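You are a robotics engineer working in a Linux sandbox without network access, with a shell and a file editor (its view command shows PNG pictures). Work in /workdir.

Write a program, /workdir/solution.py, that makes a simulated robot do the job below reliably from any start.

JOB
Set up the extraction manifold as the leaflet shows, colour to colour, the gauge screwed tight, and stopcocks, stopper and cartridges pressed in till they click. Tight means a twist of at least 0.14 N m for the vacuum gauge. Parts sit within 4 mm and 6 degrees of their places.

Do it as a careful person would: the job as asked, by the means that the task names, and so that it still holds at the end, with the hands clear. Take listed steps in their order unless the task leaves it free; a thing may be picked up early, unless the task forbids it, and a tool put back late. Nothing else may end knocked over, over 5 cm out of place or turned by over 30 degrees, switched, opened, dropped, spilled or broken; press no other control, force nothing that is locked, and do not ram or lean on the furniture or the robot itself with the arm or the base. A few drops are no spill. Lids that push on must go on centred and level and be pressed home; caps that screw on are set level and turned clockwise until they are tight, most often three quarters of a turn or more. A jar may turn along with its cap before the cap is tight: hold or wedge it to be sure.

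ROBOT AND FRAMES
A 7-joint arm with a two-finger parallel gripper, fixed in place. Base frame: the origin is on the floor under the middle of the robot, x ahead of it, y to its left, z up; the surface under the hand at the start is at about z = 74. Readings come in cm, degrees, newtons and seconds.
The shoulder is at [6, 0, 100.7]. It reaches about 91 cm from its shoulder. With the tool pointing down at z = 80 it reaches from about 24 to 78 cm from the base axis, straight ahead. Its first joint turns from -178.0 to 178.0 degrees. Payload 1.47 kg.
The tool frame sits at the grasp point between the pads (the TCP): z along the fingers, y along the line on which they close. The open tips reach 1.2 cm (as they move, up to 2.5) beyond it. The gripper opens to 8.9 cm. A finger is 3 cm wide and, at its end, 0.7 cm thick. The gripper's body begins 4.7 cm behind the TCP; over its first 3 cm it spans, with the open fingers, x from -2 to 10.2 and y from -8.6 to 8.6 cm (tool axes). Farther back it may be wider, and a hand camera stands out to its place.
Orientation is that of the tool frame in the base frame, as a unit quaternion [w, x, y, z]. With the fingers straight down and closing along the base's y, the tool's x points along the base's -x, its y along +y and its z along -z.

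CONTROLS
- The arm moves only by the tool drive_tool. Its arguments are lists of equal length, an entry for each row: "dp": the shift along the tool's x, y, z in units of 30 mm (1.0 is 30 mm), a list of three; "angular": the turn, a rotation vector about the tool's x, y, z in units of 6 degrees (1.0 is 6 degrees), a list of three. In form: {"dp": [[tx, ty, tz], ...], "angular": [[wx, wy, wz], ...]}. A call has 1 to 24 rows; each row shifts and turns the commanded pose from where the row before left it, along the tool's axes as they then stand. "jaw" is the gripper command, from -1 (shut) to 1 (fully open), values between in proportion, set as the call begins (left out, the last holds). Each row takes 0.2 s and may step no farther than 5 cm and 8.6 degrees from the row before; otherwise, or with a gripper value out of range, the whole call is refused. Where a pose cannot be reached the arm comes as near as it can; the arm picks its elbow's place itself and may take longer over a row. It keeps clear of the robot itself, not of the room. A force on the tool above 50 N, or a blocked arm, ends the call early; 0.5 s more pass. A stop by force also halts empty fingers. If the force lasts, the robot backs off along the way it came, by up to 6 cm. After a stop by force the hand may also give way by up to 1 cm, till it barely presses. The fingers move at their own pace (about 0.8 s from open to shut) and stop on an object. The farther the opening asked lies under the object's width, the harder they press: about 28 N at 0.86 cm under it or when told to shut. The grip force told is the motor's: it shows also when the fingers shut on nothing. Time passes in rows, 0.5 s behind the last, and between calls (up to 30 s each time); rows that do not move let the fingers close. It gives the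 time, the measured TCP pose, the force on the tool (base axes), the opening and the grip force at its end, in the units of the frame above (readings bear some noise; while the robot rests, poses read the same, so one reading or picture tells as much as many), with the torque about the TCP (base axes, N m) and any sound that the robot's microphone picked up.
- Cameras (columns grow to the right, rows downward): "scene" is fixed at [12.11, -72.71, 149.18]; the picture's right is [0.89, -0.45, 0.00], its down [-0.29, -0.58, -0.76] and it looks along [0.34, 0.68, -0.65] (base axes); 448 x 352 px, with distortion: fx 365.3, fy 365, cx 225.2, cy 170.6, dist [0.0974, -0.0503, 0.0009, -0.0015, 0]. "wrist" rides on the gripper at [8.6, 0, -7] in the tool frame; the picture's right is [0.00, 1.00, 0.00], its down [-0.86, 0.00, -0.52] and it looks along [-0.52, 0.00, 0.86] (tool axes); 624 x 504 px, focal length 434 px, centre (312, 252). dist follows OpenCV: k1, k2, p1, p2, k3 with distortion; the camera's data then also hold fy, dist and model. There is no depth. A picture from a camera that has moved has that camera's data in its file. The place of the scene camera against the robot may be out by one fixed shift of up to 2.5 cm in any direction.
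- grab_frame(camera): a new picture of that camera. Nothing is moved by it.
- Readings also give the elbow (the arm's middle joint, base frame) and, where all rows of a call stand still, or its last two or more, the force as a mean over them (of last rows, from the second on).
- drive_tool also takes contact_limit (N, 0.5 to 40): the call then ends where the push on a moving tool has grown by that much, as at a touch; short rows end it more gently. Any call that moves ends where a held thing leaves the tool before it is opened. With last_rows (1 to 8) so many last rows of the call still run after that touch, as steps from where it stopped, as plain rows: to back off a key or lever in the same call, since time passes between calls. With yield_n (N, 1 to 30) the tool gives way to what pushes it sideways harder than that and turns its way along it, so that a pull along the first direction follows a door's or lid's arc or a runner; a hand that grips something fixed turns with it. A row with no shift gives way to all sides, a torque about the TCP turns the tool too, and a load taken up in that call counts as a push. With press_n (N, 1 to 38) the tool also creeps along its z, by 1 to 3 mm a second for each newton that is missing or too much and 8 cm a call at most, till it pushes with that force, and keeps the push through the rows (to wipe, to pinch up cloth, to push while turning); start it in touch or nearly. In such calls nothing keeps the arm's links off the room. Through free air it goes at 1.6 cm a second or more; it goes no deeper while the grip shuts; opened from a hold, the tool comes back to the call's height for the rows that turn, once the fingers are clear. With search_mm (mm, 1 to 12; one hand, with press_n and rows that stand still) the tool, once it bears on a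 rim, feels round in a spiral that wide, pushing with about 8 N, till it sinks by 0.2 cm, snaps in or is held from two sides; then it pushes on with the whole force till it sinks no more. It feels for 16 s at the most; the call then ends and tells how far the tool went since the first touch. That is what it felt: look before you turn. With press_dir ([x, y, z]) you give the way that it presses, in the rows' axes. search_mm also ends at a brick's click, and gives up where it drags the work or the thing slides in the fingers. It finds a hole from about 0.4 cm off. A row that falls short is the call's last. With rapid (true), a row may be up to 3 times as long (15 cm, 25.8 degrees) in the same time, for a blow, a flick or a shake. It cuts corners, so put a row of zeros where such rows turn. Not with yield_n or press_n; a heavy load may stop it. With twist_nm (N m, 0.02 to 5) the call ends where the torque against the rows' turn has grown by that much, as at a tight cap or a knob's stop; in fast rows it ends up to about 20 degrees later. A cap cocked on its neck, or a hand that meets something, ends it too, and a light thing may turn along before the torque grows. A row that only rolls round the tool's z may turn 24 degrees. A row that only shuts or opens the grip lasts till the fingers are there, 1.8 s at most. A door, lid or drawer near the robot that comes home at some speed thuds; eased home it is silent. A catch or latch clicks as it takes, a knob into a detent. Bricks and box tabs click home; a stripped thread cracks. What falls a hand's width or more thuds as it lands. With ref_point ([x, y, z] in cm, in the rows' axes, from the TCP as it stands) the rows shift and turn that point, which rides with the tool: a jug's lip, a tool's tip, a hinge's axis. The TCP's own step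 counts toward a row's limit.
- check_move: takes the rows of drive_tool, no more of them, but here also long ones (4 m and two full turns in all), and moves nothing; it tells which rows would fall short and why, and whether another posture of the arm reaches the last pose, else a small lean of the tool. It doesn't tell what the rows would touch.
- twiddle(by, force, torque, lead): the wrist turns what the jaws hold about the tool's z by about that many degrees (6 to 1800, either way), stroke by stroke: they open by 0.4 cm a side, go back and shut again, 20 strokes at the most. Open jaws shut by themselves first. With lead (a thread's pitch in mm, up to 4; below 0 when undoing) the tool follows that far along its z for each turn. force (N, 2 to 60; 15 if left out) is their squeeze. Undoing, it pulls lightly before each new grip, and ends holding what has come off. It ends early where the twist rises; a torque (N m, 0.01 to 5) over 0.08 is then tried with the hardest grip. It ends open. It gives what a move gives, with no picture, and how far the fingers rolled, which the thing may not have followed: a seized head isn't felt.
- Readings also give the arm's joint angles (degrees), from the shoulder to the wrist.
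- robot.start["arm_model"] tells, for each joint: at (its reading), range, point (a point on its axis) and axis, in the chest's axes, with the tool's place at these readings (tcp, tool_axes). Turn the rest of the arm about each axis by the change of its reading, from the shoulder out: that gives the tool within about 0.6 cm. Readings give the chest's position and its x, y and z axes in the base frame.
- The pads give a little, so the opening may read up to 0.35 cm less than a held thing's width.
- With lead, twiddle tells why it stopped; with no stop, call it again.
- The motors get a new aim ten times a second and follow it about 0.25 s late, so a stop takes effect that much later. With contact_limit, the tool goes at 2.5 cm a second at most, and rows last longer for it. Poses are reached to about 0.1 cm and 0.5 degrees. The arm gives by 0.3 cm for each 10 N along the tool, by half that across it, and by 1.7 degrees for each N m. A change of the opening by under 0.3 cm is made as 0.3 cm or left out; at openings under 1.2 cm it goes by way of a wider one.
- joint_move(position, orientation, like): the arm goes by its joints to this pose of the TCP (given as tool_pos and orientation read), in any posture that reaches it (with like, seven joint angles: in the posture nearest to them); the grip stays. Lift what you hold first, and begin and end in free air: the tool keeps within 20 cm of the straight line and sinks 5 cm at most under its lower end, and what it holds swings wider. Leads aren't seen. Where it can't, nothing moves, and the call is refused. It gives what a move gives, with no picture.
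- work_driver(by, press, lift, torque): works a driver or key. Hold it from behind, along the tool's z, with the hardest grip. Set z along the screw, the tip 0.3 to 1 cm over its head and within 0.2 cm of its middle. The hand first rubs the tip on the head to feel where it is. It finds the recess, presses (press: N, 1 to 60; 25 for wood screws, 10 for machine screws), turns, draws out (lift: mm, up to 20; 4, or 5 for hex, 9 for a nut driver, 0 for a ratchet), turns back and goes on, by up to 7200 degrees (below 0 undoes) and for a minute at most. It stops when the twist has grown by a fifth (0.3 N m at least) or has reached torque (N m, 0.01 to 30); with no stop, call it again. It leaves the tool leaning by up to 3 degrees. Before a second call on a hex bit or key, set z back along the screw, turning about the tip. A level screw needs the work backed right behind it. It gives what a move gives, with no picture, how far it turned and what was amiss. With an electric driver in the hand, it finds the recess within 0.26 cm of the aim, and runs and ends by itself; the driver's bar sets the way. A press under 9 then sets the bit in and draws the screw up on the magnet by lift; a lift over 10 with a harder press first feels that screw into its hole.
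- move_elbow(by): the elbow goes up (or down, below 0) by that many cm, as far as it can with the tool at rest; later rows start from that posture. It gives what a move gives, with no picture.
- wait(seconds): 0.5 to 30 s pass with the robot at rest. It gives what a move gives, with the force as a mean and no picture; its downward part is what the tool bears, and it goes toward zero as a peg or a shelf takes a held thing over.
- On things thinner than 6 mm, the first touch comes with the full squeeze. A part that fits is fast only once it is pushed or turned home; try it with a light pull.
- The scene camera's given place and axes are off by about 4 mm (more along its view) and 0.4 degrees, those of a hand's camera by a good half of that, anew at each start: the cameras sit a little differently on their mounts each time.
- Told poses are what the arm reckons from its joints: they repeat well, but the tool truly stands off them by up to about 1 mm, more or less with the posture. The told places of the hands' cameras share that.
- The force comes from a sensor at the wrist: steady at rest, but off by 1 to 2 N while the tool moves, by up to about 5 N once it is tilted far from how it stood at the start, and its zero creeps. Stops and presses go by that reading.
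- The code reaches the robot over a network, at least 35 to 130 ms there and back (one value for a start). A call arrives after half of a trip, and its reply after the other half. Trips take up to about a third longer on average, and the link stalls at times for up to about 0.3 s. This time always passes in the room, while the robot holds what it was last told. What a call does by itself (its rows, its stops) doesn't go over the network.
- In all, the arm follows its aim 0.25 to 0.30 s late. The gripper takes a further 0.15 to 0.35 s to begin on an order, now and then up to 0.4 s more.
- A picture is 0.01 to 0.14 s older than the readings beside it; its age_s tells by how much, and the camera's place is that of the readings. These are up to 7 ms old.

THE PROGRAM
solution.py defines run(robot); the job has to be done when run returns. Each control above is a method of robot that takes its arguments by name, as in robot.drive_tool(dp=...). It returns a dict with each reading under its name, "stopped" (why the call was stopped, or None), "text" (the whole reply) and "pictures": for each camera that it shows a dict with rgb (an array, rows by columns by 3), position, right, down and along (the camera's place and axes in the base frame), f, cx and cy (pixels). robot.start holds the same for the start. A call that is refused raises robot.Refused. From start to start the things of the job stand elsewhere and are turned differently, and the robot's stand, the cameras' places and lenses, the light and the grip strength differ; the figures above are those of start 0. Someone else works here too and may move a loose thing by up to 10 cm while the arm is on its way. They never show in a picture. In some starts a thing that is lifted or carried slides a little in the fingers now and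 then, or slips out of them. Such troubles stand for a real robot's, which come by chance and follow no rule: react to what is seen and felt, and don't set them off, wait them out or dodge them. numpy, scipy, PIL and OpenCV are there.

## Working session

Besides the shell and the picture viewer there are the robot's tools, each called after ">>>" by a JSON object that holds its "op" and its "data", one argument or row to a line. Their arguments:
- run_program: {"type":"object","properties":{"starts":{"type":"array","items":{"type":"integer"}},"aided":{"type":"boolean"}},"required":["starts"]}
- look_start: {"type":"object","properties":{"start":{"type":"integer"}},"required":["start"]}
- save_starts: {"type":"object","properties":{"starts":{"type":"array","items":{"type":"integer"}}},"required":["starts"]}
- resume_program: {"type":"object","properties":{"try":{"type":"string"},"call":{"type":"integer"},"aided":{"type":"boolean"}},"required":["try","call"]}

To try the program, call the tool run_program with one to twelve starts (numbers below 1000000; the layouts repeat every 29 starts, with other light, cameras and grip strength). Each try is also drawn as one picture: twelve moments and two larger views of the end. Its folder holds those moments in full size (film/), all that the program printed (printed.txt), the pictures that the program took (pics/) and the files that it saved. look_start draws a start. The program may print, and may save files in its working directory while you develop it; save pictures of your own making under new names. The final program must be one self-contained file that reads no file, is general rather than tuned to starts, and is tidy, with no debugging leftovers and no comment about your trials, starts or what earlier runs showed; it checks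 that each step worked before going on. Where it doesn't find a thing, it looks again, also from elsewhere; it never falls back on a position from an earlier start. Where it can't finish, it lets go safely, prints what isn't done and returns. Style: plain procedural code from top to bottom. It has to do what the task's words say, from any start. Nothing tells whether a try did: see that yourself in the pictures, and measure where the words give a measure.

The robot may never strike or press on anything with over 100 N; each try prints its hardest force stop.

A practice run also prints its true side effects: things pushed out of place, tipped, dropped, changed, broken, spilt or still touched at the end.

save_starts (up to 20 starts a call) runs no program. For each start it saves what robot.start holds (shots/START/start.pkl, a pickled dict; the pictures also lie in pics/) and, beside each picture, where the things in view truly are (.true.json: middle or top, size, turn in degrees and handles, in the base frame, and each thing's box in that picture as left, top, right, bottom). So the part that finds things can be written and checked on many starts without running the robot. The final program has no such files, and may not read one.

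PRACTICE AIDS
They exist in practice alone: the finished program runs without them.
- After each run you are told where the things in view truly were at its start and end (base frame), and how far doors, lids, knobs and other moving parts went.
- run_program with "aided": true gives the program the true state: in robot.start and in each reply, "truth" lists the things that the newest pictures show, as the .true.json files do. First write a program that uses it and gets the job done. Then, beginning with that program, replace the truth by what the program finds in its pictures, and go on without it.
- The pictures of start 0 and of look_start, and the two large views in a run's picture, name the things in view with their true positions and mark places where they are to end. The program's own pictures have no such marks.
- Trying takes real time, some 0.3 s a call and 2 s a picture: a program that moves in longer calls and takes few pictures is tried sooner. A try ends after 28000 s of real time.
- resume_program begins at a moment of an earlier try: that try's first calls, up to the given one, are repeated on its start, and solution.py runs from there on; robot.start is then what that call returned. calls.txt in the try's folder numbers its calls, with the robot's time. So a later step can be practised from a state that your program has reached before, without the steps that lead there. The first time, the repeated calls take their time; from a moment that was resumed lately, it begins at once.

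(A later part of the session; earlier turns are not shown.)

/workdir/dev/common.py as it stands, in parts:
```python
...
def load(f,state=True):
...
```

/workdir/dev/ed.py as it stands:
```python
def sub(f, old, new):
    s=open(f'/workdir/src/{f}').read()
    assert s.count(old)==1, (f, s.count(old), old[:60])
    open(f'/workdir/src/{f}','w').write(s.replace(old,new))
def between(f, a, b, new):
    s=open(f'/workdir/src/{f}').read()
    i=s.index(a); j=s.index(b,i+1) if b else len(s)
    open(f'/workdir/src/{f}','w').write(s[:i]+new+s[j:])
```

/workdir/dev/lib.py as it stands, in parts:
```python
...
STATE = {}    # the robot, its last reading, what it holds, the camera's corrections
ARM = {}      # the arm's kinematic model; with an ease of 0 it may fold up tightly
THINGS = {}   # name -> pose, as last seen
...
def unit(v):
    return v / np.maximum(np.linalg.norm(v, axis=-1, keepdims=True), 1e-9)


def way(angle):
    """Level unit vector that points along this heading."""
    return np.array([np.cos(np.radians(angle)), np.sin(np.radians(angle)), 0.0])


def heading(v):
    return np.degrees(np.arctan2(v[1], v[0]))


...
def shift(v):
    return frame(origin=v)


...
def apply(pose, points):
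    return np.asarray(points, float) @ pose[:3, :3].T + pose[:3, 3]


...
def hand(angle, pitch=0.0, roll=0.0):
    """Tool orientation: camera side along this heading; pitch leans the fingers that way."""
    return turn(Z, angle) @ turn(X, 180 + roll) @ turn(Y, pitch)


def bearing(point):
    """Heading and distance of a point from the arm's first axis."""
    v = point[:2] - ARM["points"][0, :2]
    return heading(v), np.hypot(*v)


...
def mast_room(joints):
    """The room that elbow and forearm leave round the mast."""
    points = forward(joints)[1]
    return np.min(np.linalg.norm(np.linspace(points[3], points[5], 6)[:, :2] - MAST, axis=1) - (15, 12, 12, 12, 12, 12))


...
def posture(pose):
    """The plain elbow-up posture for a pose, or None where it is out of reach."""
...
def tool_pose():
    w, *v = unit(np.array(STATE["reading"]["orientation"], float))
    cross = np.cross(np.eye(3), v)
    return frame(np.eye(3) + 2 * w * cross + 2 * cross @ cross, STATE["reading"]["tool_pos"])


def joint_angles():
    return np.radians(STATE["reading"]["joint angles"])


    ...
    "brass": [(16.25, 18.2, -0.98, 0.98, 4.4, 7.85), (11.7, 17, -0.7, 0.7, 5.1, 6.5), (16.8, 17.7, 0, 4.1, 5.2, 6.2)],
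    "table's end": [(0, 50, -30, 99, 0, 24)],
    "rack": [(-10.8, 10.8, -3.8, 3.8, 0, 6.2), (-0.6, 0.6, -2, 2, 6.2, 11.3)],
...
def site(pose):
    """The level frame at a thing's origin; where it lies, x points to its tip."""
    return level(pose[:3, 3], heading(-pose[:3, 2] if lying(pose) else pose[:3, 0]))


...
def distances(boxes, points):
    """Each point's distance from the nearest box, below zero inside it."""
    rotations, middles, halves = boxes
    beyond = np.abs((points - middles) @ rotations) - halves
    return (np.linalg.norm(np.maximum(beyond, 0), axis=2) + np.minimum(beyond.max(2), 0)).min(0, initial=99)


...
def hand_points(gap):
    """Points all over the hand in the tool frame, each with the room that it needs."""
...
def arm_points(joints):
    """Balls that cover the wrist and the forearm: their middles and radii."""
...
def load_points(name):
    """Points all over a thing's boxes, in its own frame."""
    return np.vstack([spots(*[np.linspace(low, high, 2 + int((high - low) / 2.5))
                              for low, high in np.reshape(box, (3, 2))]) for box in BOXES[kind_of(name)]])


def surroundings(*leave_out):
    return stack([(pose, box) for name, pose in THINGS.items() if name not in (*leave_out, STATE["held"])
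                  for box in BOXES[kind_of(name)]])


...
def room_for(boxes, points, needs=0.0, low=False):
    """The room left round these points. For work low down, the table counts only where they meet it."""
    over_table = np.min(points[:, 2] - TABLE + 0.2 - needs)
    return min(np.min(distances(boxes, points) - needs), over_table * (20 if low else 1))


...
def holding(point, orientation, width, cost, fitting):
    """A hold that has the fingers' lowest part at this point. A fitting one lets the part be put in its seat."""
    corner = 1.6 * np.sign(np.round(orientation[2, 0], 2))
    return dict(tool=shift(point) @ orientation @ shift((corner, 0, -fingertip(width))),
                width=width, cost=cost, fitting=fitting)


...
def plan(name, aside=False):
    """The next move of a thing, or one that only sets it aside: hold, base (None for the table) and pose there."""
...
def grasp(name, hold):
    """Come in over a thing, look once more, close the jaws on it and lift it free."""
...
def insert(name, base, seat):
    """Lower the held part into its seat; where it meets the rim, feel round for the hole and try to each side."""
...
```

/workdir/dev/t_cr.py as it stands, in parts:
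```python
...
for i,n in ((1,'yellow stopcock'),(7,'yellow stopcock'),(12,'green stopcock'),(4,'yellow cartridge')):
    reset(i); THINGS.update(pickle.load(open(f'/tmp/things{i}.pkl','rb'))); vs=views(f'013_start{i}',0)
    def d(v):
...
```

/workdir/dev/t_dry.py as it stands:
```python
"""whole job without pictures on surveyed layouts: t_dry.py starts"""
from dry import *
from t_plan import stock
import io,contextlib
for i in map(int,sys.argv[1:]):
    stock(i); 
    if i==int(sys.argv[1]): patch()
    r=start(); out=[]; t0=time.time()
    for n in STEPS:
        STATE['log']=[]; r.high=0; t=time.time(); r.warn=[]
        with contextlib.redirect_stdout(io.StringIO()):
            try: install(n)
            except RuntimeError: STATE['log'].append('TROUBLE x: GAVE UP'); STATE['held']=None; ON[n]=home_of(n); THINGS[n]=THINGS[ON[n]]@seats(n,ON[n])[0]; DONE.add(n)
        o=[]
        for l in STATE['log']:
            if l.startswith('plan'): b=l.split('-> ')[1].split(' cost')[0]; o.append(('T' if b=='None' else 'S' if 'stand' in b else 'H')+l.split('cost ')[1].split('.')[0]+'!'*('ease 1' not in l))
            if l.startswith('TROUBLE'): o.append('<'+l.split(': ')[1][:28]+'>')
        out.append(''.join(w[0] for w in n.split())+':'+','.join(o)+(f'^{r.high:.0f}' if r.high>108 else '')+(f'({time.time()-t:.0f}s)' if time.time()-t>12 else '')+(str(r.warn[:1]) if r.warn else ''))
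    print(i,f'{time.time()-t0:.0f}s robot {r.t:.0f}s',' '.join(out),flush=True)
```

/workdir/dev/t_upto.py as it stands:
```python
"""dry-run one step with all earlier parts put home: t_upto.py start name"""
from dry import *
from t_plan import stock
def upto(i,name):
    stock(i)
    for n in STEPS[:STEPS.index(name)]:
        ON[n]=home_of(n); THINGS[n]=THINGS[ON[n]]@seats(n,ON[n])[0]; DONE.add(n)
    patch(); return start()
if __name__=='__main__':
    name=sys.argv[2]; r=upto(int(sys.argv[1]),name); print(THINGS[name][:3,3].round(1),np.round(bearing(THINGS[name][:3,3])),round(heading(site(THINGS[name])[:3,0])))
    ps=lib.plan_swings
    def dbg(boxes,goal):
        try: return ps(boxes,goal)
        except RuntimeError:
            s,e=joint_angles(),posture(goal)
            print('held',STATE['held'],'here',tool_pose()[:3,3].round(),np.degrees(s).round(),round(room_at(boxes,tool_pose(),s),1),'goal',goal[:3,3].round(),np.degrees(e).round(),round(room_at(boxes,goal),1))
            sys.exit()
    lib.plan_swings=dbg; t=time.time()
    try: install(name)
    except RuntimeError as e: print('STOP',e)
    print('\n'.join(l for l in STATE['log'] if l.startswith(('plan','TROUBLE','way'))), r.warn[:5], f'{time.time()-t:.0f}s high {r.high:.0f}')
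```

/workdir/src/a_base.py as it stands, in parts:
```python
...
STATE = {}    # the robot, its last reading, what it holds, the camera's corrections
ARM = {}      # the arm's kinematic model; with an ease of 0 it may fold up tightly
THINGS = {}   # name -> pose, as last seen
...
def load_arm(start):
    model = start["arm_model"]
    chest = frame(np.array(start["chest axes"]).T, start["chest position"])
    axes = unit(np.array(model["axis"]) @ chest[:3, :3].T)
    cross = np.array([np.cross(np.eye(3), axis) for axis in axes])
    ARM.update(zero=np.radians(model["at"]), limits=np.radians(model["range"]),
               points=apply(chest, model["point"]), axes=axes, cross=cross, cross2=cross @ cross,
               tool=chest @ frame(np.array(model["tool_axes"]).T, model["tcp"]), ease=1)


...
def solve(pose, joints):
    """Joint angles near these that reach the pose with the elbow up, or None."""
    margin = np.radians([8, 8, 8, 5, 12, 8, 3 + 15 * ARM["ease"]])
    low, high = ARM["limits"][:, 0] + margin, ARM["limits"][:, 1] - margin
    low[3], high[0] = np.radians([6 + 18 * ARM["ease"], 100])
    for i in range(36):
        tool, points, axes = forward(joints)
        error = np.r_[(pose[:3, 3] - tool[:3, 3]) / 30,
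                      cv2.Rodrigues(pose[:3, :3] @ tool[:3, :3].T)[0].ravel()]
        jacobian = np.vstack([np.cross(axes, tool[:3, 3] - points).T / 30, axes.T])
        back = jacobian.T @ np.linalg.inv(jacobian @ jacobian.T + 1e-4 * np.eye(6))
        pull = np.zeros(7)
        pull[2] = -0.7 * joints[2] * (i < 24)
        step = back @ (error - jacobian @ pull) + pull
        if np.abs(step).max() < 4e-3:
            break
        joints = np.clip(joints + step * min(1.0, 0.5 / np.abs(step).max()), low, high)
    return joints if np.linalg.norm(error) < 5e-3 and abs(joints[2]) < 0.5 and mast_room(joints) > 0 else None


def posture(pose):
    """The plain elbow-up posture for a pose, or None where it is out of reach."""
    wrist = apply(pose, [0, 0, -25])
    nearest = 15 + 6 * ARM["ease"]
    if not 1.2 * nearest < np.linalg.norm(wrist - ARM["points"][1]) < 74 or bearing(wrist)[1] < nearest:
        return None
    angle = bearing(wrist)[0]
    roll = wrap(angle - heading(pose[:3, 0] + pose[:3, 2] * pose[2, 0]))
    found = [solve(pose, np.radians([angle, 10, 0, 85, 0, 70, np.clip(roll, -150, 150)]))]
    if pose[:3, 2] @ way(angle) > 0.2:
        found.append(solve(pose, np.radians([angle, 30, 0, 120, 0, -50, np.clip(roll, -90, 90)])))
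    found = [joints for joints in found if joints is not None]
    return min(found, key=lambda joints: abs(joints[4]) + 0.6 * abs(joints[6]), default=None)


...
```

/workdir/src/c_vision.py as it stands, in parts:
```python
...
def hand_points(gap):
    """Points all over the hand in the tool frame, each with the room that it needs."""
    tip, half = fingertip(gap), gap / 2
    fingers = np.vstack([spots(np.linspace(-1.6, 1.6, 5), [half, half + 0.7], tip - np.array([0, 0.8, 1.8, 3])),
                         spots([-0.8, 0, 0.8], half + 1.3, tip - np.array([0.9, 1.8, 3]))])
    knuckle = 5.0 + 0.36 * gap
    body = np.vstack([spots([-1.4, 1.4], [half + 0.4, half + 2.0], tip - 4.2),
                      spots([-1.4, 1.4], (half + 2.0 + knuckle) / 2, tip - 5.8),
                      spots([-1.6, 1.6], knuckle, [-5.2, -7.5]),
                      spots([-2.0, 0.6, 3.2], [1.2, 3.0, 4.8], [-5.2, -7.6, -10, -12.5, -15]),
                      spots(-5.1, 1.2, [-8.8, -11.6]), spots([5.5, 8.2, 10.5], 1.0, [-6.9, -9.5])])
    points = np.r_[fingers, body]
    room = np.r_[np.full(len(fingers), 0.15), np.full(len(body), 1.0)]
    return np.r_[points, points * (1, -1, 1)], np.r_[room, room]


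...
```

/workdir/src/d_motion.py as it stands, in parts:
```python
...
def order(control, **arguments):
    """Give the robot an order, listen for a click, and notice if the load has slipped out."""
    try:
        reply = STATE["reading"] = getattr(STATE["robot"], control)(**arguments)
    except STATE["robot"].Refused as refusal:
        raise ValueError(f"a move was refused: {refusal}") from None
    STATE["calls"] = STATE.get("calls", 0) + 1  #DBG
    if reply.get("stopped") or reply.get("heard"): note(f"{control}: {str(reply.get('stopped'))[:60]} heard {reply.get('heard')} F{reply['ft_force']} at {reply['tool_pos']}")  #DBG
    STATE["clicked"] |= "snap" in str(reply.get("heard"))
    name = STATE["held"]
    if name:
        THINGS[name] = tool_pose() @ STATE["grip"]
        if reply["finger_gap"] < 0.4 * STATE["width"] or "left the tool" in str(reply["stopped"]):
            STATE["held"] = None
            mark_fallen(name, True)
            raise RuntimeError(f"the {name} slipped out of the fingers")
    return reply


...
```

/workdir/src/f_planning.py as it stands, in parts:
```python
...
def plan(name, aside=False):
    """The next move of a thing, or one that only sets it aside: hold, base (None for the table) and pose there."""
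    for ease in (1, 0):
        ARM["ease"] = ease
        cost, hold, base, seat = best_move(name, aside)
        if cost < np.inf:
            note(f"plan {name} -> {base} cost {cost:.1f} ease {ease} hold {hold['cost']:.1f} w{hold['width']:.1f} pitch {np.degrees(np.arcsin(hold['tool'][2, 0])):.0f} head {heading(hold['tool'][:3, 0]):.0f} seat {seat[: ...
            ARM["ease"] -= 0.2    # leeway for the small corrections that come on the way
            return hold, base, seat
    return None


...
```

View /workdir/v/a.png

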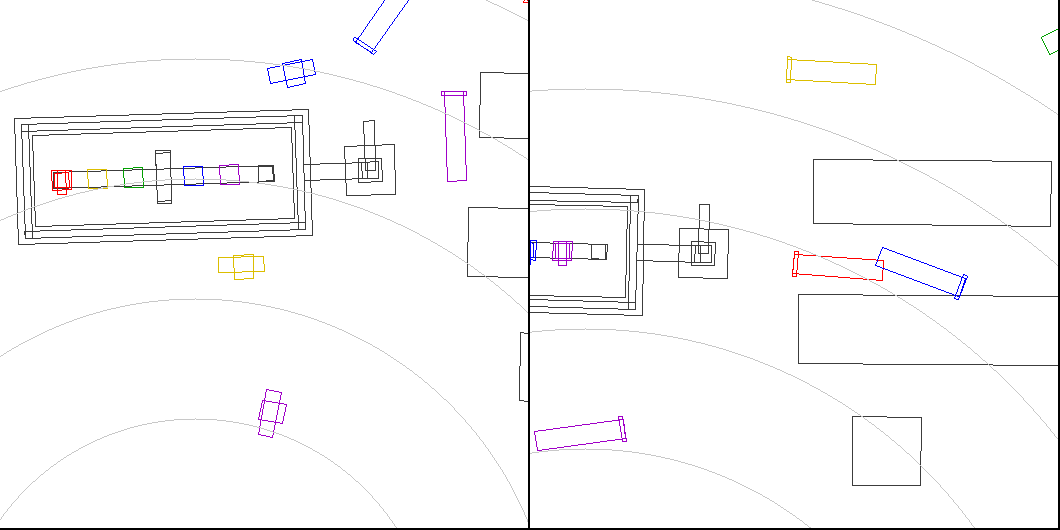

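```bash
cd /workdir/dev; cat > /tmp/dbg.py <<'EOF'
import sys; sys.path.insert(0,'/workdir/dev')
from t_upto import *
name=sys.argv[2]; r=upto(int(sys.argv[1]),name)
m=plan(name); print(STATE['log'][-1]); grasp(name,m[0]); boxes=surroundings()
def parts(P,j=None):
    j=posture(P) if j is None else j
    if j is None: return None
    pts,needs=hand_points(STATE['reading']['finger_gap']); a,rad=arm_points(j); d=distances(boxes,a)-rad
    return np.degrees(j).round().tolist(), round(room_for(boxes,apply(P,pts),needs),1), round(d.min(),1), int(d.argmin()), round(room_for(boxes,apply(P@STATE['grip'],load_points(name))),1), round(mast_room(j),1)
P=tool_pose(); print(P[:3,3].round(1),parts(P,joint_angles()))
for v in (Z,Z-P[:3,2],Z+Y,Z-Y):
    for l in (0,1,2,4,8,14): print(unit(v).round(1),l,parts(shift(unit(v)*l)@P))
EOF
python /tmp/dbg.py 1 "yellow stopcock" | sed 's/np.float64//g' | cut -c1-150
```

```text
plan yellow stopcock -> None cost 27.6 ease 0 hold 13.9 w4.2 pitch 40 head -75 seat [51.1 24.9 74.6] -93Traceback (most recent call last):
  File "/tmp/dbg.py", line 4, in <module>
    m=plan(name); print(STATE['log'][-1]); grasp(name,m[0]); boxes=surroundings()
                                           ~~~~~^^^^^^^^^^^
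  File "/workdir/dev/lib.py", line 1535, in grasp
    rise(depth_in(name, STATE["source"]) + 0.8)
    ~~~~^^^^^^^^^^^^^^^^^^^^^^^^^^^^^^^^^^^^^^^
  File "/workdir/dev/lib.py", line 1486, in rise
    if not glide(shift(Z * height) @ tool_pose(), 0.6, contact_limit=12):
           ~~~~~^^^^^^^^^^^^^^^^^^^^^^^^^^^^^^^^^^^^^^^^^^^^^^^^^^^^^^^^
  File "/workdir/dev/lib.py", line 998, in glide
    return follow(line(tool_pose(), goal, step), **options)
  File "/workdir/dev/lib.py", line 984, in follow
    if order("drive_tool", dp=[(step[:3, 3] / 3).tolist() for step in steps],
       ~~~~~^^^^^^^^^^^^^^^^^^^^^^^^^^^^^^^^^^^^^^^^^^^^^^^^^^^^^^^^^^^^^^^^^
             angular=[(turn_between(np.eye(4), step) / 6).tolist() for step in steps], **options)["stopped"]:
             ^^^^^^^^^^^^^^^^^^^^^^^^^^^^^^^^^^^^^^^^^^^^^^^^^^^^^^^^^^^^^^^^^^^^^^^^^^^^^^^^^^^^
  File "/workdir/dev/lib.py", line 970, in order
    raise RuntimeError(f"the {name} slipped out of the fingers")
RuntimeError: the yellow stopcock slipped out of the fingers
```

```bash
cd /workdir/dev; python - <<'EOF'
from ed import *
sub('d_motion.py','reply["finger_gap"] < 0.4 * STATE["width"]','reply["finger_gap"] < 0.5')
EOF
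sed -i 's/; grasp(name/; lib.grasp(name/' /tmp/dbg.py; python /tmp/dbg.py 1 "yellow stopcock" | sed 's/np.float64//g' | cut -c1-150
```

```text
plan yellow stopcock -> None cost 27.6 ease 0 hold 13.9 w4.2 pitch 40 head -75 seat [51.1 24.9 74.6] -93
[38.  -4.  77.8] ([-44.0, 17.0, 7.0, 176.0, -42.0, -48.0, -16.0], (0.0), (8.9), 0, (1.0), (22.9))
[0. 0. 1.] 0 ([-37.0, 18.0, 0.0, 176.0, -43.0, -49.0, -14.0], (0.0), (8.9), 0, (1.0), (22.9))
[0. 0. 1.] 1 ([-38.0, 14.0, -0.0, 176.0, -47.0, -46.0, -11.0], (0.0), (9.2), 0, (1.9), (21.1))
[0. 0. 1.] 2 None
[0. 0. 1.] 4 ([-42.0, 2.0, -1.0, 176.0, -61.0, -39.0, 3.0], (0.0), (10.2), 0, (1.9), (15.5))
[0. 0. 1.] 8 ([-46.0, -9.0, -0.0, 171.0, -86.0, -35.0, 29.0], (-0.5), (12.4), 0, (1.5), (9.6))
[0. 0. 1.] 14 None
[-0.3 -0.1  0.9] 0 ([-37.0, 18.0, 0.0, 176.0, -43.0, -49.0, -14.0], (0.0), (8.9), 0, (1.0), (22.9))
[-0.3 -0.1  0.9] 1 None
[-0.3 -0.1  0.9] 2 None
[-0.3 -0.1  0.9] 4 None
[-0.3 -0.1  0.9] 8 ([-54.0, -10.0, -0.0, 174.0, -91.0, -37.0, 26.0], (2.2), (14.3), 0, (4.2), (9.1))
[-0.3 -0.1  0.9] 14 None
[0.  0.7 0.7] 0 ([-37.0, 18.0, 0.0, 176.0, -43.0, -49.0, -14.0], (0.0), (8.9), 0, (1.0), (22.9))
[0.  0.7 0.7] 1 None
[0.  0.7 0.7] 2 None
[0.  0.7 0.7] 4 None
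[0.  0.7 0.7] 8 None
[0.  0.7 0.7] 14 None
[ 0.  -0.7  0.7] 0 ([-37.0, 18.0, 0.0, 176.0, -43.0, -49.0, -14.0], (0.0), (8.9), 0, (1.0), (22.9))
[ 0.  -0.7  0.7] 1 ([-40.0, 15.0, -0.0, 175.0, -48.0, -46.0, -12.0], (0.1), (9.1), 0, (1.7), (21.7))
[ 0.  -0.7  0.7] 2 ([-43.0, 12.0, -0.0, 174.0, -53.0, -44.0, -8.0], (0.1), (9.3), 0, (2.0), (20.5))
[ 0.  -0.7  0.7] 4 ([-48.0, 8.0, -1.0, 172.0, -65.0, -40.0, -0.0], (0.1), (9.8), 0, (2.0), (18.5))
[ 0.  -0.7  0.7] 8 ([-55.0, 4.0, -1.0, 165.0, -87.0, -38.0, 19.0], (1.4), (11.4), 0, (2.1), (16.0))
[ 0.  -0.7  0.7] 14 ([-60.0, 1.0, -0.0, 152.0, -109.0, -41.0, 42.0], (1.4), (15.0), 0, (2.8), (14.5))
```

```bash
cd /workdir/dev; cat > /tmp/dbg.py <<'EOF'
import sys; sys.path.insert(0,'/workdir/dev')
from t_upto import *
name=sys.argv[2]; r=upto(int(sys.argv[1]),name); ARM['ease']=0
print(np.degrees(ARM['limits']).round().tolist(), ARM['points'].round(1).tolist())
boxes=surroundings(name); S=site(THINGS[name])
for ang in (90,75,105,60,120):
  for pitch in (-10,-20,-27,-35):
    P=S@holding(X*1.9-0.5*Z-(21/pitch)*way(ang),hand(ang,pitch),3.8,0,False)['tool']
    pts,needs=hand_points(4.8); j=posture(P); w=apply(P,[0,0,-25])
    print(ang,pitch,round(heading(P[:3,0])),[round(room_for(boxes,apply(shift(Z*h)@P,pts),needs,True),1) for h in (0,2,5)],None if j is None else np.degrees(j).round().tolist(),np.round(bearing(w)),round(w[2]))
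EOF
python /tmp/dbg.py 1 "yellow stopcock" | sed 's/np.float64//g' | cut -c1-250
```

```text
[[-175.0, 175.0], [-116.0, 118.0], [-175.0, 175.0], [-3.0, 181.0], [-175.0, 175.0], [-95.0, 178.0], [-175.0, 175.0]] [[6.0, 0.0, 100.7], [6.0, 0.0, 100.7], [-1.6, -22.2, 118.2], [3.0, -21.8, 120.7], [35.0, -10.0, 128.9], [35.0, -10.0, 128.9], [41.7, 
90 -10 -179 [(-1.3), (-0.7), (1.1)] [-5.0, -4.0, -1.0, 167.0, 9.0, 7.0, 164.0] [-8. 28.] 101
90 -20 -179 [(-0.2), (0.3), (0.6)] [9.0, 1.0, -1.0, 158.0, 105.0, -2.0, 81.0] [-9. 24.] 100
90 -27 -179 [(0.5), (0.5), (0.5)] None [-11.  21.] 99
90 -35 -179 [(0.5), (0.6), (0.6)] None [-13.  18.] 97
75 -10 166 [(-1.5), (-0.7), (-0.3)] [-8.0, -4.0, 0.0, 167.0, -9.0, 7.0, -165.0] [-5. 28.] 101
75 -20 166 [(-0.4), (-0.1), (-0.2)] [-22.0, 1.0, 1.0, 158.0, -106.0, -3.0, -81.0] [-4. 24.] 100
75 -27 166 [(-0.2), (-0.2), (-0.2)] None [-3. 21.] 99
75 -35 166 [(-0.1), (-0.1), (-0.1)] None [-1. 18.] 97
105 -10 -164 [(-1.5), (-0.7), (-0.1)] [-4.0, -4.0, -1.0, 166.0, 22.0, 9.0, 137.0] [-11.  28.] 101
105 -20 -164 [(-0.4), (-0.0), (-0.1)] None [-14.  25.] 100
105 -27 -164 [(-0.1), (-0.1), (-0.1)] None [-18.  23.] 99
105 -35 -164 [(-0.1), (-0.1), (-0.1)] [-34.0, 14.0, -1.0, 174.0, -43.0, -41.0, 171.0] [-23.  20.] 97
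60 -10 151 [(-1.6), (-1.6), (-1.8)] [-9.0, -4.0, 1.0, 166.0, -22.0, 9.0, -138.0] [-3. 28.] 101
60 -20 151 [(-1.1), (-1.4), (-1.6)] None [ 1. 25.] 100
60 -27 151 [(-0.5), (-1.0), (-1.0)] None [ 5. 23.] 99
60 -35 151 [(-0.3), (-0.3), (-0.5)] [20.0, 14.0, 1.0, 175.0, 42.0, -41.0, -171.0] [10. 20.] 97
120 -10 -149 [(-1.6), (-1.2), (-1.3)] [-6.0, -3.0, -0.0, 164.0, 28.0, 13.0, 116.0] [-13.  29.] 101
120 -20 -149 [(-0.8), (-0.9), (-1.3)] [-2.0, -3.0, -0.0, 162.0, 73.0, 12.0, 75.0] [-18.  27.] 100
120 -27 -149 [(-0.4), (-0.5), (-0.9)] [-6.0, -3.0, -0.0, 162.0, 93.0, 16.0, 53.0] [-24.  25.] 99
120 -35 -149 [(-0.3), (-0.3), (-0.4)] [-12.0, -3.0, -1.0, 163.0, 105.0, 24.0, 36.0] [-30.  23.] 97
```

```bash
cd /workdir/dev; cat > /tmp/e.py <<'EOF'
import sys; sys.path.insert(0,'/workdir/dev')
from ed import *
sub('a_base.py','''        back = jacobian.T @''','''        if i >= 20:    # joints that have come to their limits stay there, and the elbow makes up for it
            jacobian *= (low < joints) & (joints < high)
        back = jacobian.T @''')
sub('a_base.py','(i < 24)','(i < 20)')
sub('a_base.py','''        if np.abs(step).max() < 4e-3:
            break
''','''        if np.abs(step).max() < 4e-3:
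            break
''')
sub('a_base.py','''    return joints if np.linalg.norm(error) < 5e-3 and abs(joints[2]) < 0.5 and mast_room(joints) > 0 else None''',
'''    plain = abs(joints[2]) < 1.3 - 0.9 * ARM["ease"] and mast_room(joints) > 0
    return joints if np.linalg.norm(error) < 5e-3 and plain else None''')
sub('a_base.py','model["tcp"]), ease=1)','model["tcp"]), ease=1, berth=0.15)')
sub('a_base.py',"# the arm's kinematic model; with an ease of 0 it may fold up tightly","# the arm's model, its ease (at 0 it may fold up tightly) and the berth that the fingers keep")
sub('c_vision.py','np.full(len(fingers), 0.15)','np.full(len(fingers), ARM["berth"])')
sub('f_planning.py','''    for ease in (1, 0):
        ARM["ease"] = ease
''','''    for ease, berth in ((1, 0.15), (0, 0.15), (0, -0.25)):
        ARM.update(ease=ease, berth=berth)
''')
sub('f_planning.py','ease {ease} hold','ease {ease} berth {berth} hold')
EOF
python /tmp/e.py; python /tmp/dbg.py 1 "yellow stopcock" | sed 's/np.float64//g' | cut -c1-250 | sed -n 2,9p; (python t_upto.py 1 "yellow stopcock") 2>&1 | uniq | cut -c1-200 > /tmp/o1 & (timeout 200 python t_upto.py 9 "red cartridge") 2>&1 | uniq| cut -c1-200; wait; cat /tmp/o1
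```

```text
90 -10 -179 [(-1.3), (-0.7), (1.1)] [-5.0, -4.0, -1.0, 167.0, 9.0, 7.0, 164.0] [-8. 28.] 101
90 -20 -179 [(-0.2), (0.3), (0.6)] [49.0, -4.0, -60.0, 173.0, -5.0, -11.0, 172.0] [-9. 24.] 100
90 -27 -179 [(0.5), (0.5), (0.5)] None [-11.  21.] 99
90 -35 -179 [(0.5), (0.6), (0.6)] None [-13.  18.] 97
75 -10 166 [(-1.5), (-0.7), (-0.3)] [-8.0, -4.0, 0.0, 167.0, -9.0, 7.0, -165.0] [-5. 28.] 101
75 -20 166 [(-0.4), (-0.1), (-0.2)] [-61.0, -4.0, 58.0, 173.0, 4.0, -11.0, -172.0] [-4. 24.] 100
75 -27 166 [(-0.2), (-0.2), (-0.2)] None [-3. 21.] 99
75 -35 166 [(-0.1), (-0.1), (-0.1)] None [-1. 18.] 97
[ 51.3 -17.4  75. ] [-21.  49.] -94
plan red cartridge -> None cost 20.5 ease 0 berth -0.25 hold 7.0 w1.6 pitch -10 head -0 seat [ 34.  -12.9  75. ] -58
plan red cartridge -> None cost 14.6 ease 1 berth 0.15 hold 0.9 w1.6 pitch 0 head 0 seat [66.1 -1.7 75. ] 92
plan red cartridge -> red stopcock cost 1.8 ease 1 berth 0.15 hold 1.8 w1.6 pitch 60 head 0 seat [0.  0.  6.6] -75 [] 24s high 104
[38.9 -5.7 74.6] [-10.  33.] 91
plan yellow stopcock -> None cost 27.6 ease 0 berth 0.15 hold 13.9 w4.2 pitch 40 head -75 seat [51.1 24.9 74.6] -93
way explored 1
way explored 6
plan yellow stopcock -> stopcock stand cost 6.1 ease 1 berth 0.15 hold 1.5 w1.2 pitch 60 head 0 seat [1.6 0.  4.6] 135
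plan yellow stopcock -> lid cost 3.4 ease 1 berth 0.15 hold 0.8 w1.2 pitch 0 head 180 seat [-5.5  0.   8. ] -90 [] 11s high 100
```

```bash
cd /workdir/dev; cat > /tmp/e.py <<'EOF'
import sys; sys.path.insert(0,'/workdir/dev')
from ed import *
sub('a_base.py','[8, 8, 8, 5, 12, 8, 3 + 15 * ARM["ease"]]','[8, 8, 8, 5, 4 + 8 * ARM["ease"], 8, 3 + 15 * ARM["ease"]]')
sub('a_base.py','''    found = [joints for joints in found if joints is not None]
''','''        if abs(roll) > 90 and ARM["ease"] <= 0:
            found += [solve(pose, np.radians([angle, 0, 0, 150, twist, 30, 0])) for twist in (-150, 150)]
    found = [joints for joints in found if joints is not None]
''')
EOF
python /tmp/e.py; python /tmp/dbg.py 1 "yellow stopcock" | sed 's/np.float64//g' | cut -c1-250 | sed -n 2,13p; (python t_upto.py 1 "yellow stopcock") 2>&1 | uniq | cut -c1-200
```

```text
90 -10 -179 [(-1.3), (-0.7), (1.1)] [-5.0, -4.0, -1.0, 167.0, 9.0, 7.0, 164.0] [-8. 28.] 101
90 -20 -179 [(-0.2), (0.3), (0.6)] [49.0, -4.0, -60.0, 173.0, -5.0, -11.0, 172.0] [-9. 24.] 100
90 -27 -179 [(0.5), (0.5), (0.5)] [-2.0, 1.0, 0.0, 154.0, 152.0, 2.0, 26.0] [-11.  21.] 99
90 -35 -179 [(0.5), (0.6), (0.6)] [-6.0, -3.0, 1.0, 160.0, 162.0, 13.0, 12.0] [-13.  18.] 97
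75 -10 166 [(-1.5), (-0.7), (-0.3)] [-8.0, -4.0, 0.0, 167.0, -9.0, 7.0, -165.0] [-5. 28.] 101
75 -20 166 [(-0.4), (-0.1), (-0.2)] [-61.0, -4.0, 58.0, 173.0, 4.0, -11.0, -172.0] [-4. 24.] 100
75 -27 166 [(-0.2), (-0.2), (-0.2)] [-11.0, 1.0, -0.0, 154.0, -154.0, 2.0, -24.0] [-3. 21.] 99
75 -35 166 [(-0.1), (-0.1), (-0.1)] [-7.0, -2.0, -1.0, 160.0, -163.0, 13.0, -11.0] [-1. 18.] 97
105 -10 -164 [(-1.5), (-0.7), (-0.1)] [-4.0, -4.0, -1.0, 166.0, 22.0, 9.0, 137.0] [-11.  28.] 101
105 -20 -164 [(-0.4), (-0.0), (-0.1)] [69.0, -12.0, -73.0, 170.0, 36.0, -6.0, 121.0] [-14.  25.] 100
105 -27 -164 [(-0.1), (-0.1), (-0.1)] [-83.0, 8.0, 53.0, 173.0, -39.0, -21.0, 172.0] [-18.  23.] 99
105 -35 -164 [(-0.1), (-0.1), (-0.1)] [-34.0, 14.0, -1.0, 174.0, -43.0, -41.0, 171.0] [-23.  20.] 97
[38.9 -5.7 74.6] [-10.  33.] 91
plan yellow stopcock -> None cost 21.4 ease 0 berth 0.15 hold 9.0 w3.8 pitch -35 head 90 seat [47.1 24.7 74.6] -61
plan yellow stopcock -> stopcock stand cost 6.3 ease 1 berth 0.15 hold 1.7 w1.2 pitch 60 head 0 seat [1.6 0.  4.6] 135
plan yellow stopcock -> lid cost 3.4 ease 1 berth 0.15 hold 0.8 w1.2 pitch 0 head 180 seat [-5.5  0.   8. ] -90 [] 14s high 107
```

```bash
cd /workdir/dev; cat > /tmp/e.py <<'EOF'
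import sys; sys.path.insert(0,'/workdir/dev')
from ed import *
sub('a_base.py','''        if i >= 20:    # joints that have come to their limits stay there, and the elbow makes up for it
            jacobian *= (low < joints) & (joints < high)
''','')
sub('a_base.py','(i < 20)','(i < 24)')
sub('a_base.py','''    plain = abs(joints[2]) < 1.3 - 0.9 * ARM["ease"] and mast_room(joints) > 0
    return joints if np.linalg.norm(error) < 5e-3 and plain else None''','''    return joints if np.linalg.norm(error) < 5e-3 and abs(joints[2]) < 0.5 and mast_room(joints) > 0 else None''')
import pickle,glob
for i in (0,1,2,3,4,5,6,7,8,9,10,12):
    c=[int(l.split()[0]) for l in open(f'/workdir/runs/017_start{i}/log.txt') if '=== gauge' in l][0]
    f=[g for g in sorted(glob.glob(f'/workdir/runs/017_start{i}/v*.pkl')) if int(g[-8:-4])<=c][-1]
    T=pickle.load(open(f,'rb'))['things']; T.pop("table's end"); pickle.dump(T,open(f'/tmp/things{i}.pkl','wb'))
EOF
python /tmp/e.py; sed -i "s/'!'\*('ease 1' not in l)/'!'*('ease 1' not in l)+'!'*('berth -' in l)/; s/            if l.startswith('TROUBLE')/            if l.startswith('way'): o.append('w'+l[-1])\n&/" t_dry.py; (python t_dry.py 0 1 2 3 4 5  > /tmp/d1.txt 2>&1 &) ; python t_dry.py 12 6 7 8 9 10 > /tmp/d2.txt 2>&1; sleep 20; cat /tmp/d1.txt /tmp/d2.txt
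```

```text
Still running in the background as job /tmp/bash_jobs.1000/bd686f1d4db2 (pid 6682).
```

```bash
cat /tmp/d1.txt /tmp/d2.txt
```

```text
0 126s robot 882s g:H0 r:H1 rt:H3 yt:H3 gt:H2 bt:H3 pt:H2 l:H7 s:T14,H2 rs:T18,w3,S6,H1^115 ys:T14,S7,H3 gs:S11,H3 bs:T14,S6,w3,H1^112 ps:T14,S6,H3 rc:T13,H2 yc:T13,w2,H3^111 gc:T16,H3^109 bc:T22,H2^109(17s) pc:H5^109
1 107s robot 915s g:T14,S7,H0 r:H1 rt:H3 yt:H3 gt:H3 bt:H3 pt:H3 l:H2 s:T16,H2 rs:T15,S6,H0 ys:w2,T28,w3,S6,H3(13s) gs:T13,S7,H3 bs:T23,S6,H1 ps:T14,S6,w1,H3 rc:H5 yc:T13,H3 gc:H2^109 bc:T13,H2 pc:T20,H4
2 99s robot 872s g:H1 r:H2 rt:H3 yt:H8 gt:H2 bt:H5 pt:H4 l:H3 s:H4,w3 rs:S8,H1 ys:T13,S6,H3 gs:T19,S6,H3 bs:T15,S6,H2 ps:T22,S6,H3(12s) rc:T15,H2 yc:T14,H3^109 gc:T14,H3,w2 bc:H7 pc:T14,H2,w2^117
3 110s robot 908s g:H1 r:H1 rt:H3 yt:H3 gt:H3 bt:H3 pt:H3 l:H2 s:T14,H2 rs:T17,S6,H0 ys:T16,S6,H3 gs:T21,S9,H3 bs:T14,S6,w2,H1 ps:T16,S6,H3 rc:T16,H1 yc:H3^109 gc:T14,H3 bc:T21,H2^110 pc:T14,H2
4 109s robot 824s g:H2 r:H4 rt:H3 yt:H3 gt:H2 bt:H3 pt:H3 l:H5^111 s:T17,H2 rs:T17,S6,H1 ys:T14,S6,H3 gs:S9,H3 bs:T14,S6,H1 ps:T14,S6,H3 rc:H6 yc:T22,H4(23s) gc:H6,w1 bc:H4^121 pc:T13,H3
5 95s robot 886s g:H0 r:H4^108 rt:H3 yt:H3 gt:H2 bt:H3 pt:H2 l:<there is no way to take the >,<there is no way to take the >,<there is no way to take the >,<there is no way to take the >,<there is no way to take the >,<there is no way to take the >,<there is no way to take the >,<there is no way to take the >,<GAVE UP> s:T17,H2 rs:T15,S6,H1 ys:T16,S6,H3 gs:T13,S6,H3 bs:T15,S7,H1 ps:S7,H3 rc:T18,H2 yc:T16,H4^109 gc:H7 bc:T15,H3^109 pc:T16,H4^109
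12 115s robot 862s g:H0 r:H1 rt:H3 yt:H3 gt:H2 bt:H3 pt:H3 l:H6 s:T15,H3 rs:T14,S7,H0 ys:T14,S7,H3 gs:T16,w1,S7,H3 bs:T13,S6,H1 ps:T16,S6,H3 rc:T16,H2 yc:H4^109 gc:T20,H3 bc:H5^108 pc:T14,H3
6 122s robot 884s g:S9,H0 r:H1 rt:H3 yt:H5 gt:H2 bt:H3 pt:H3 l:H9^109 s:T13,H2 rs:T18,S7,H1 ys:T16,S6,w4,H3(15s) gs:T14,S6,w4,H3 bs:T16,S6,H1 ps:T14,S6,H3 rc:T13,H2 yc:H8 gc:T13,H3^109 bc:T17,w2,H2^109(14s) pc:H3,w1
7 93s robot 872s g:H3 r:H1 rt:H3 yt:H3 gt:H2 bt:H4 pt:H3 l:H5 s:T17,H2 rs:T13,S6,H1 ys:T26,S6,H3 gs:T14,w3,S6,H3^114 bs:S6,H1 ps:T14,S6,H3 rc:T14,H2 yc:T14,w2,H3^113 gc:T13,H3 bc:T14,H2^110 pc:H10
8 166s robot 916s g:H0 r:H3 rt:H3 yt:H3 gt:H2 bt:H3 pt:H3 l:H7 s:T14,H3 rs:T13,S6,H0(13s) ys:T15,S6,H3(13s) gs:T15,S6,H3(13s) bs:T13,S6,H1 ps:T12,S6,w3,H3^109 rc:T13,H2 yc:T15,H3^109 gc:H3,w2 bc:T25!,T13,H2(29s) pc:T19,H3^109(15s)
9 108s robot 856s g:H0 r:H1 rt:H3 yt:H3 gt:H2 bt:H3 pt:H3 l:H2 s:T22,H2 rs:T14,S6,H0 ys:T13,S6,H3 gs:T14,S6,H3 bs:T14,S6,H1 ps:T16,S6,H3 rc:T22,H1 yc:H6 gc:T15,H3 bc:T20,H2 pc:T14,w4,H2^118
10 109s robot 860s g:H0 r:H1 rt:H3 yt:H3 gt:H2 bt:H3 pt:H3 l:H6 s:T15,H2 rs:S10,H0 ys:T16,S7,w3,H3^114(12s) gs:T23,w1,S7,H3(15s) bs:T15,S7,H1 ps:T20,S6,H3 rc:H5 yc:T17,H5 gc:T15,H3^113 bc:T15,w1,H3,w2,w2^109 pc:H6
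```

```bash
cd /workdir && wc -l src/*.py && ls dev && ls
```

```text
  178 src/a_base.py
  304 src/b_things.py
  460 src/c_vision.py
  179 src/d_motion.py
  195 src/e_looking.py
  161 src/f_planning.py
  240 src/g_handling.py
   76 src/h_steps.py
 1793 total
base0.py
build.py
cal1.py
common.py
d0.npy
dry.py
ed.py
exp0.py
geo.py
held.py
kin0.py
lg.py
lib.py
m1.py
m2.py
m3.py
mont.py
old.py
resume.py
sv.py
t_brass.py
t_cal.py
t_cand.py
t_cr.py
t_cr2.py
t_crop.py
t_dry.py
t_find.py
t_held.py
t_map.py
t_meas.py
t_plan.py
t_re.py
t_rim.py
t_rim2.py
t_see.py
t_show.py
t_side.py
t_size.py
t_two.py
t_upto.py
t_way.py
truth.py
dev
pics
runs
shots
solution.py
src
start0
v
```

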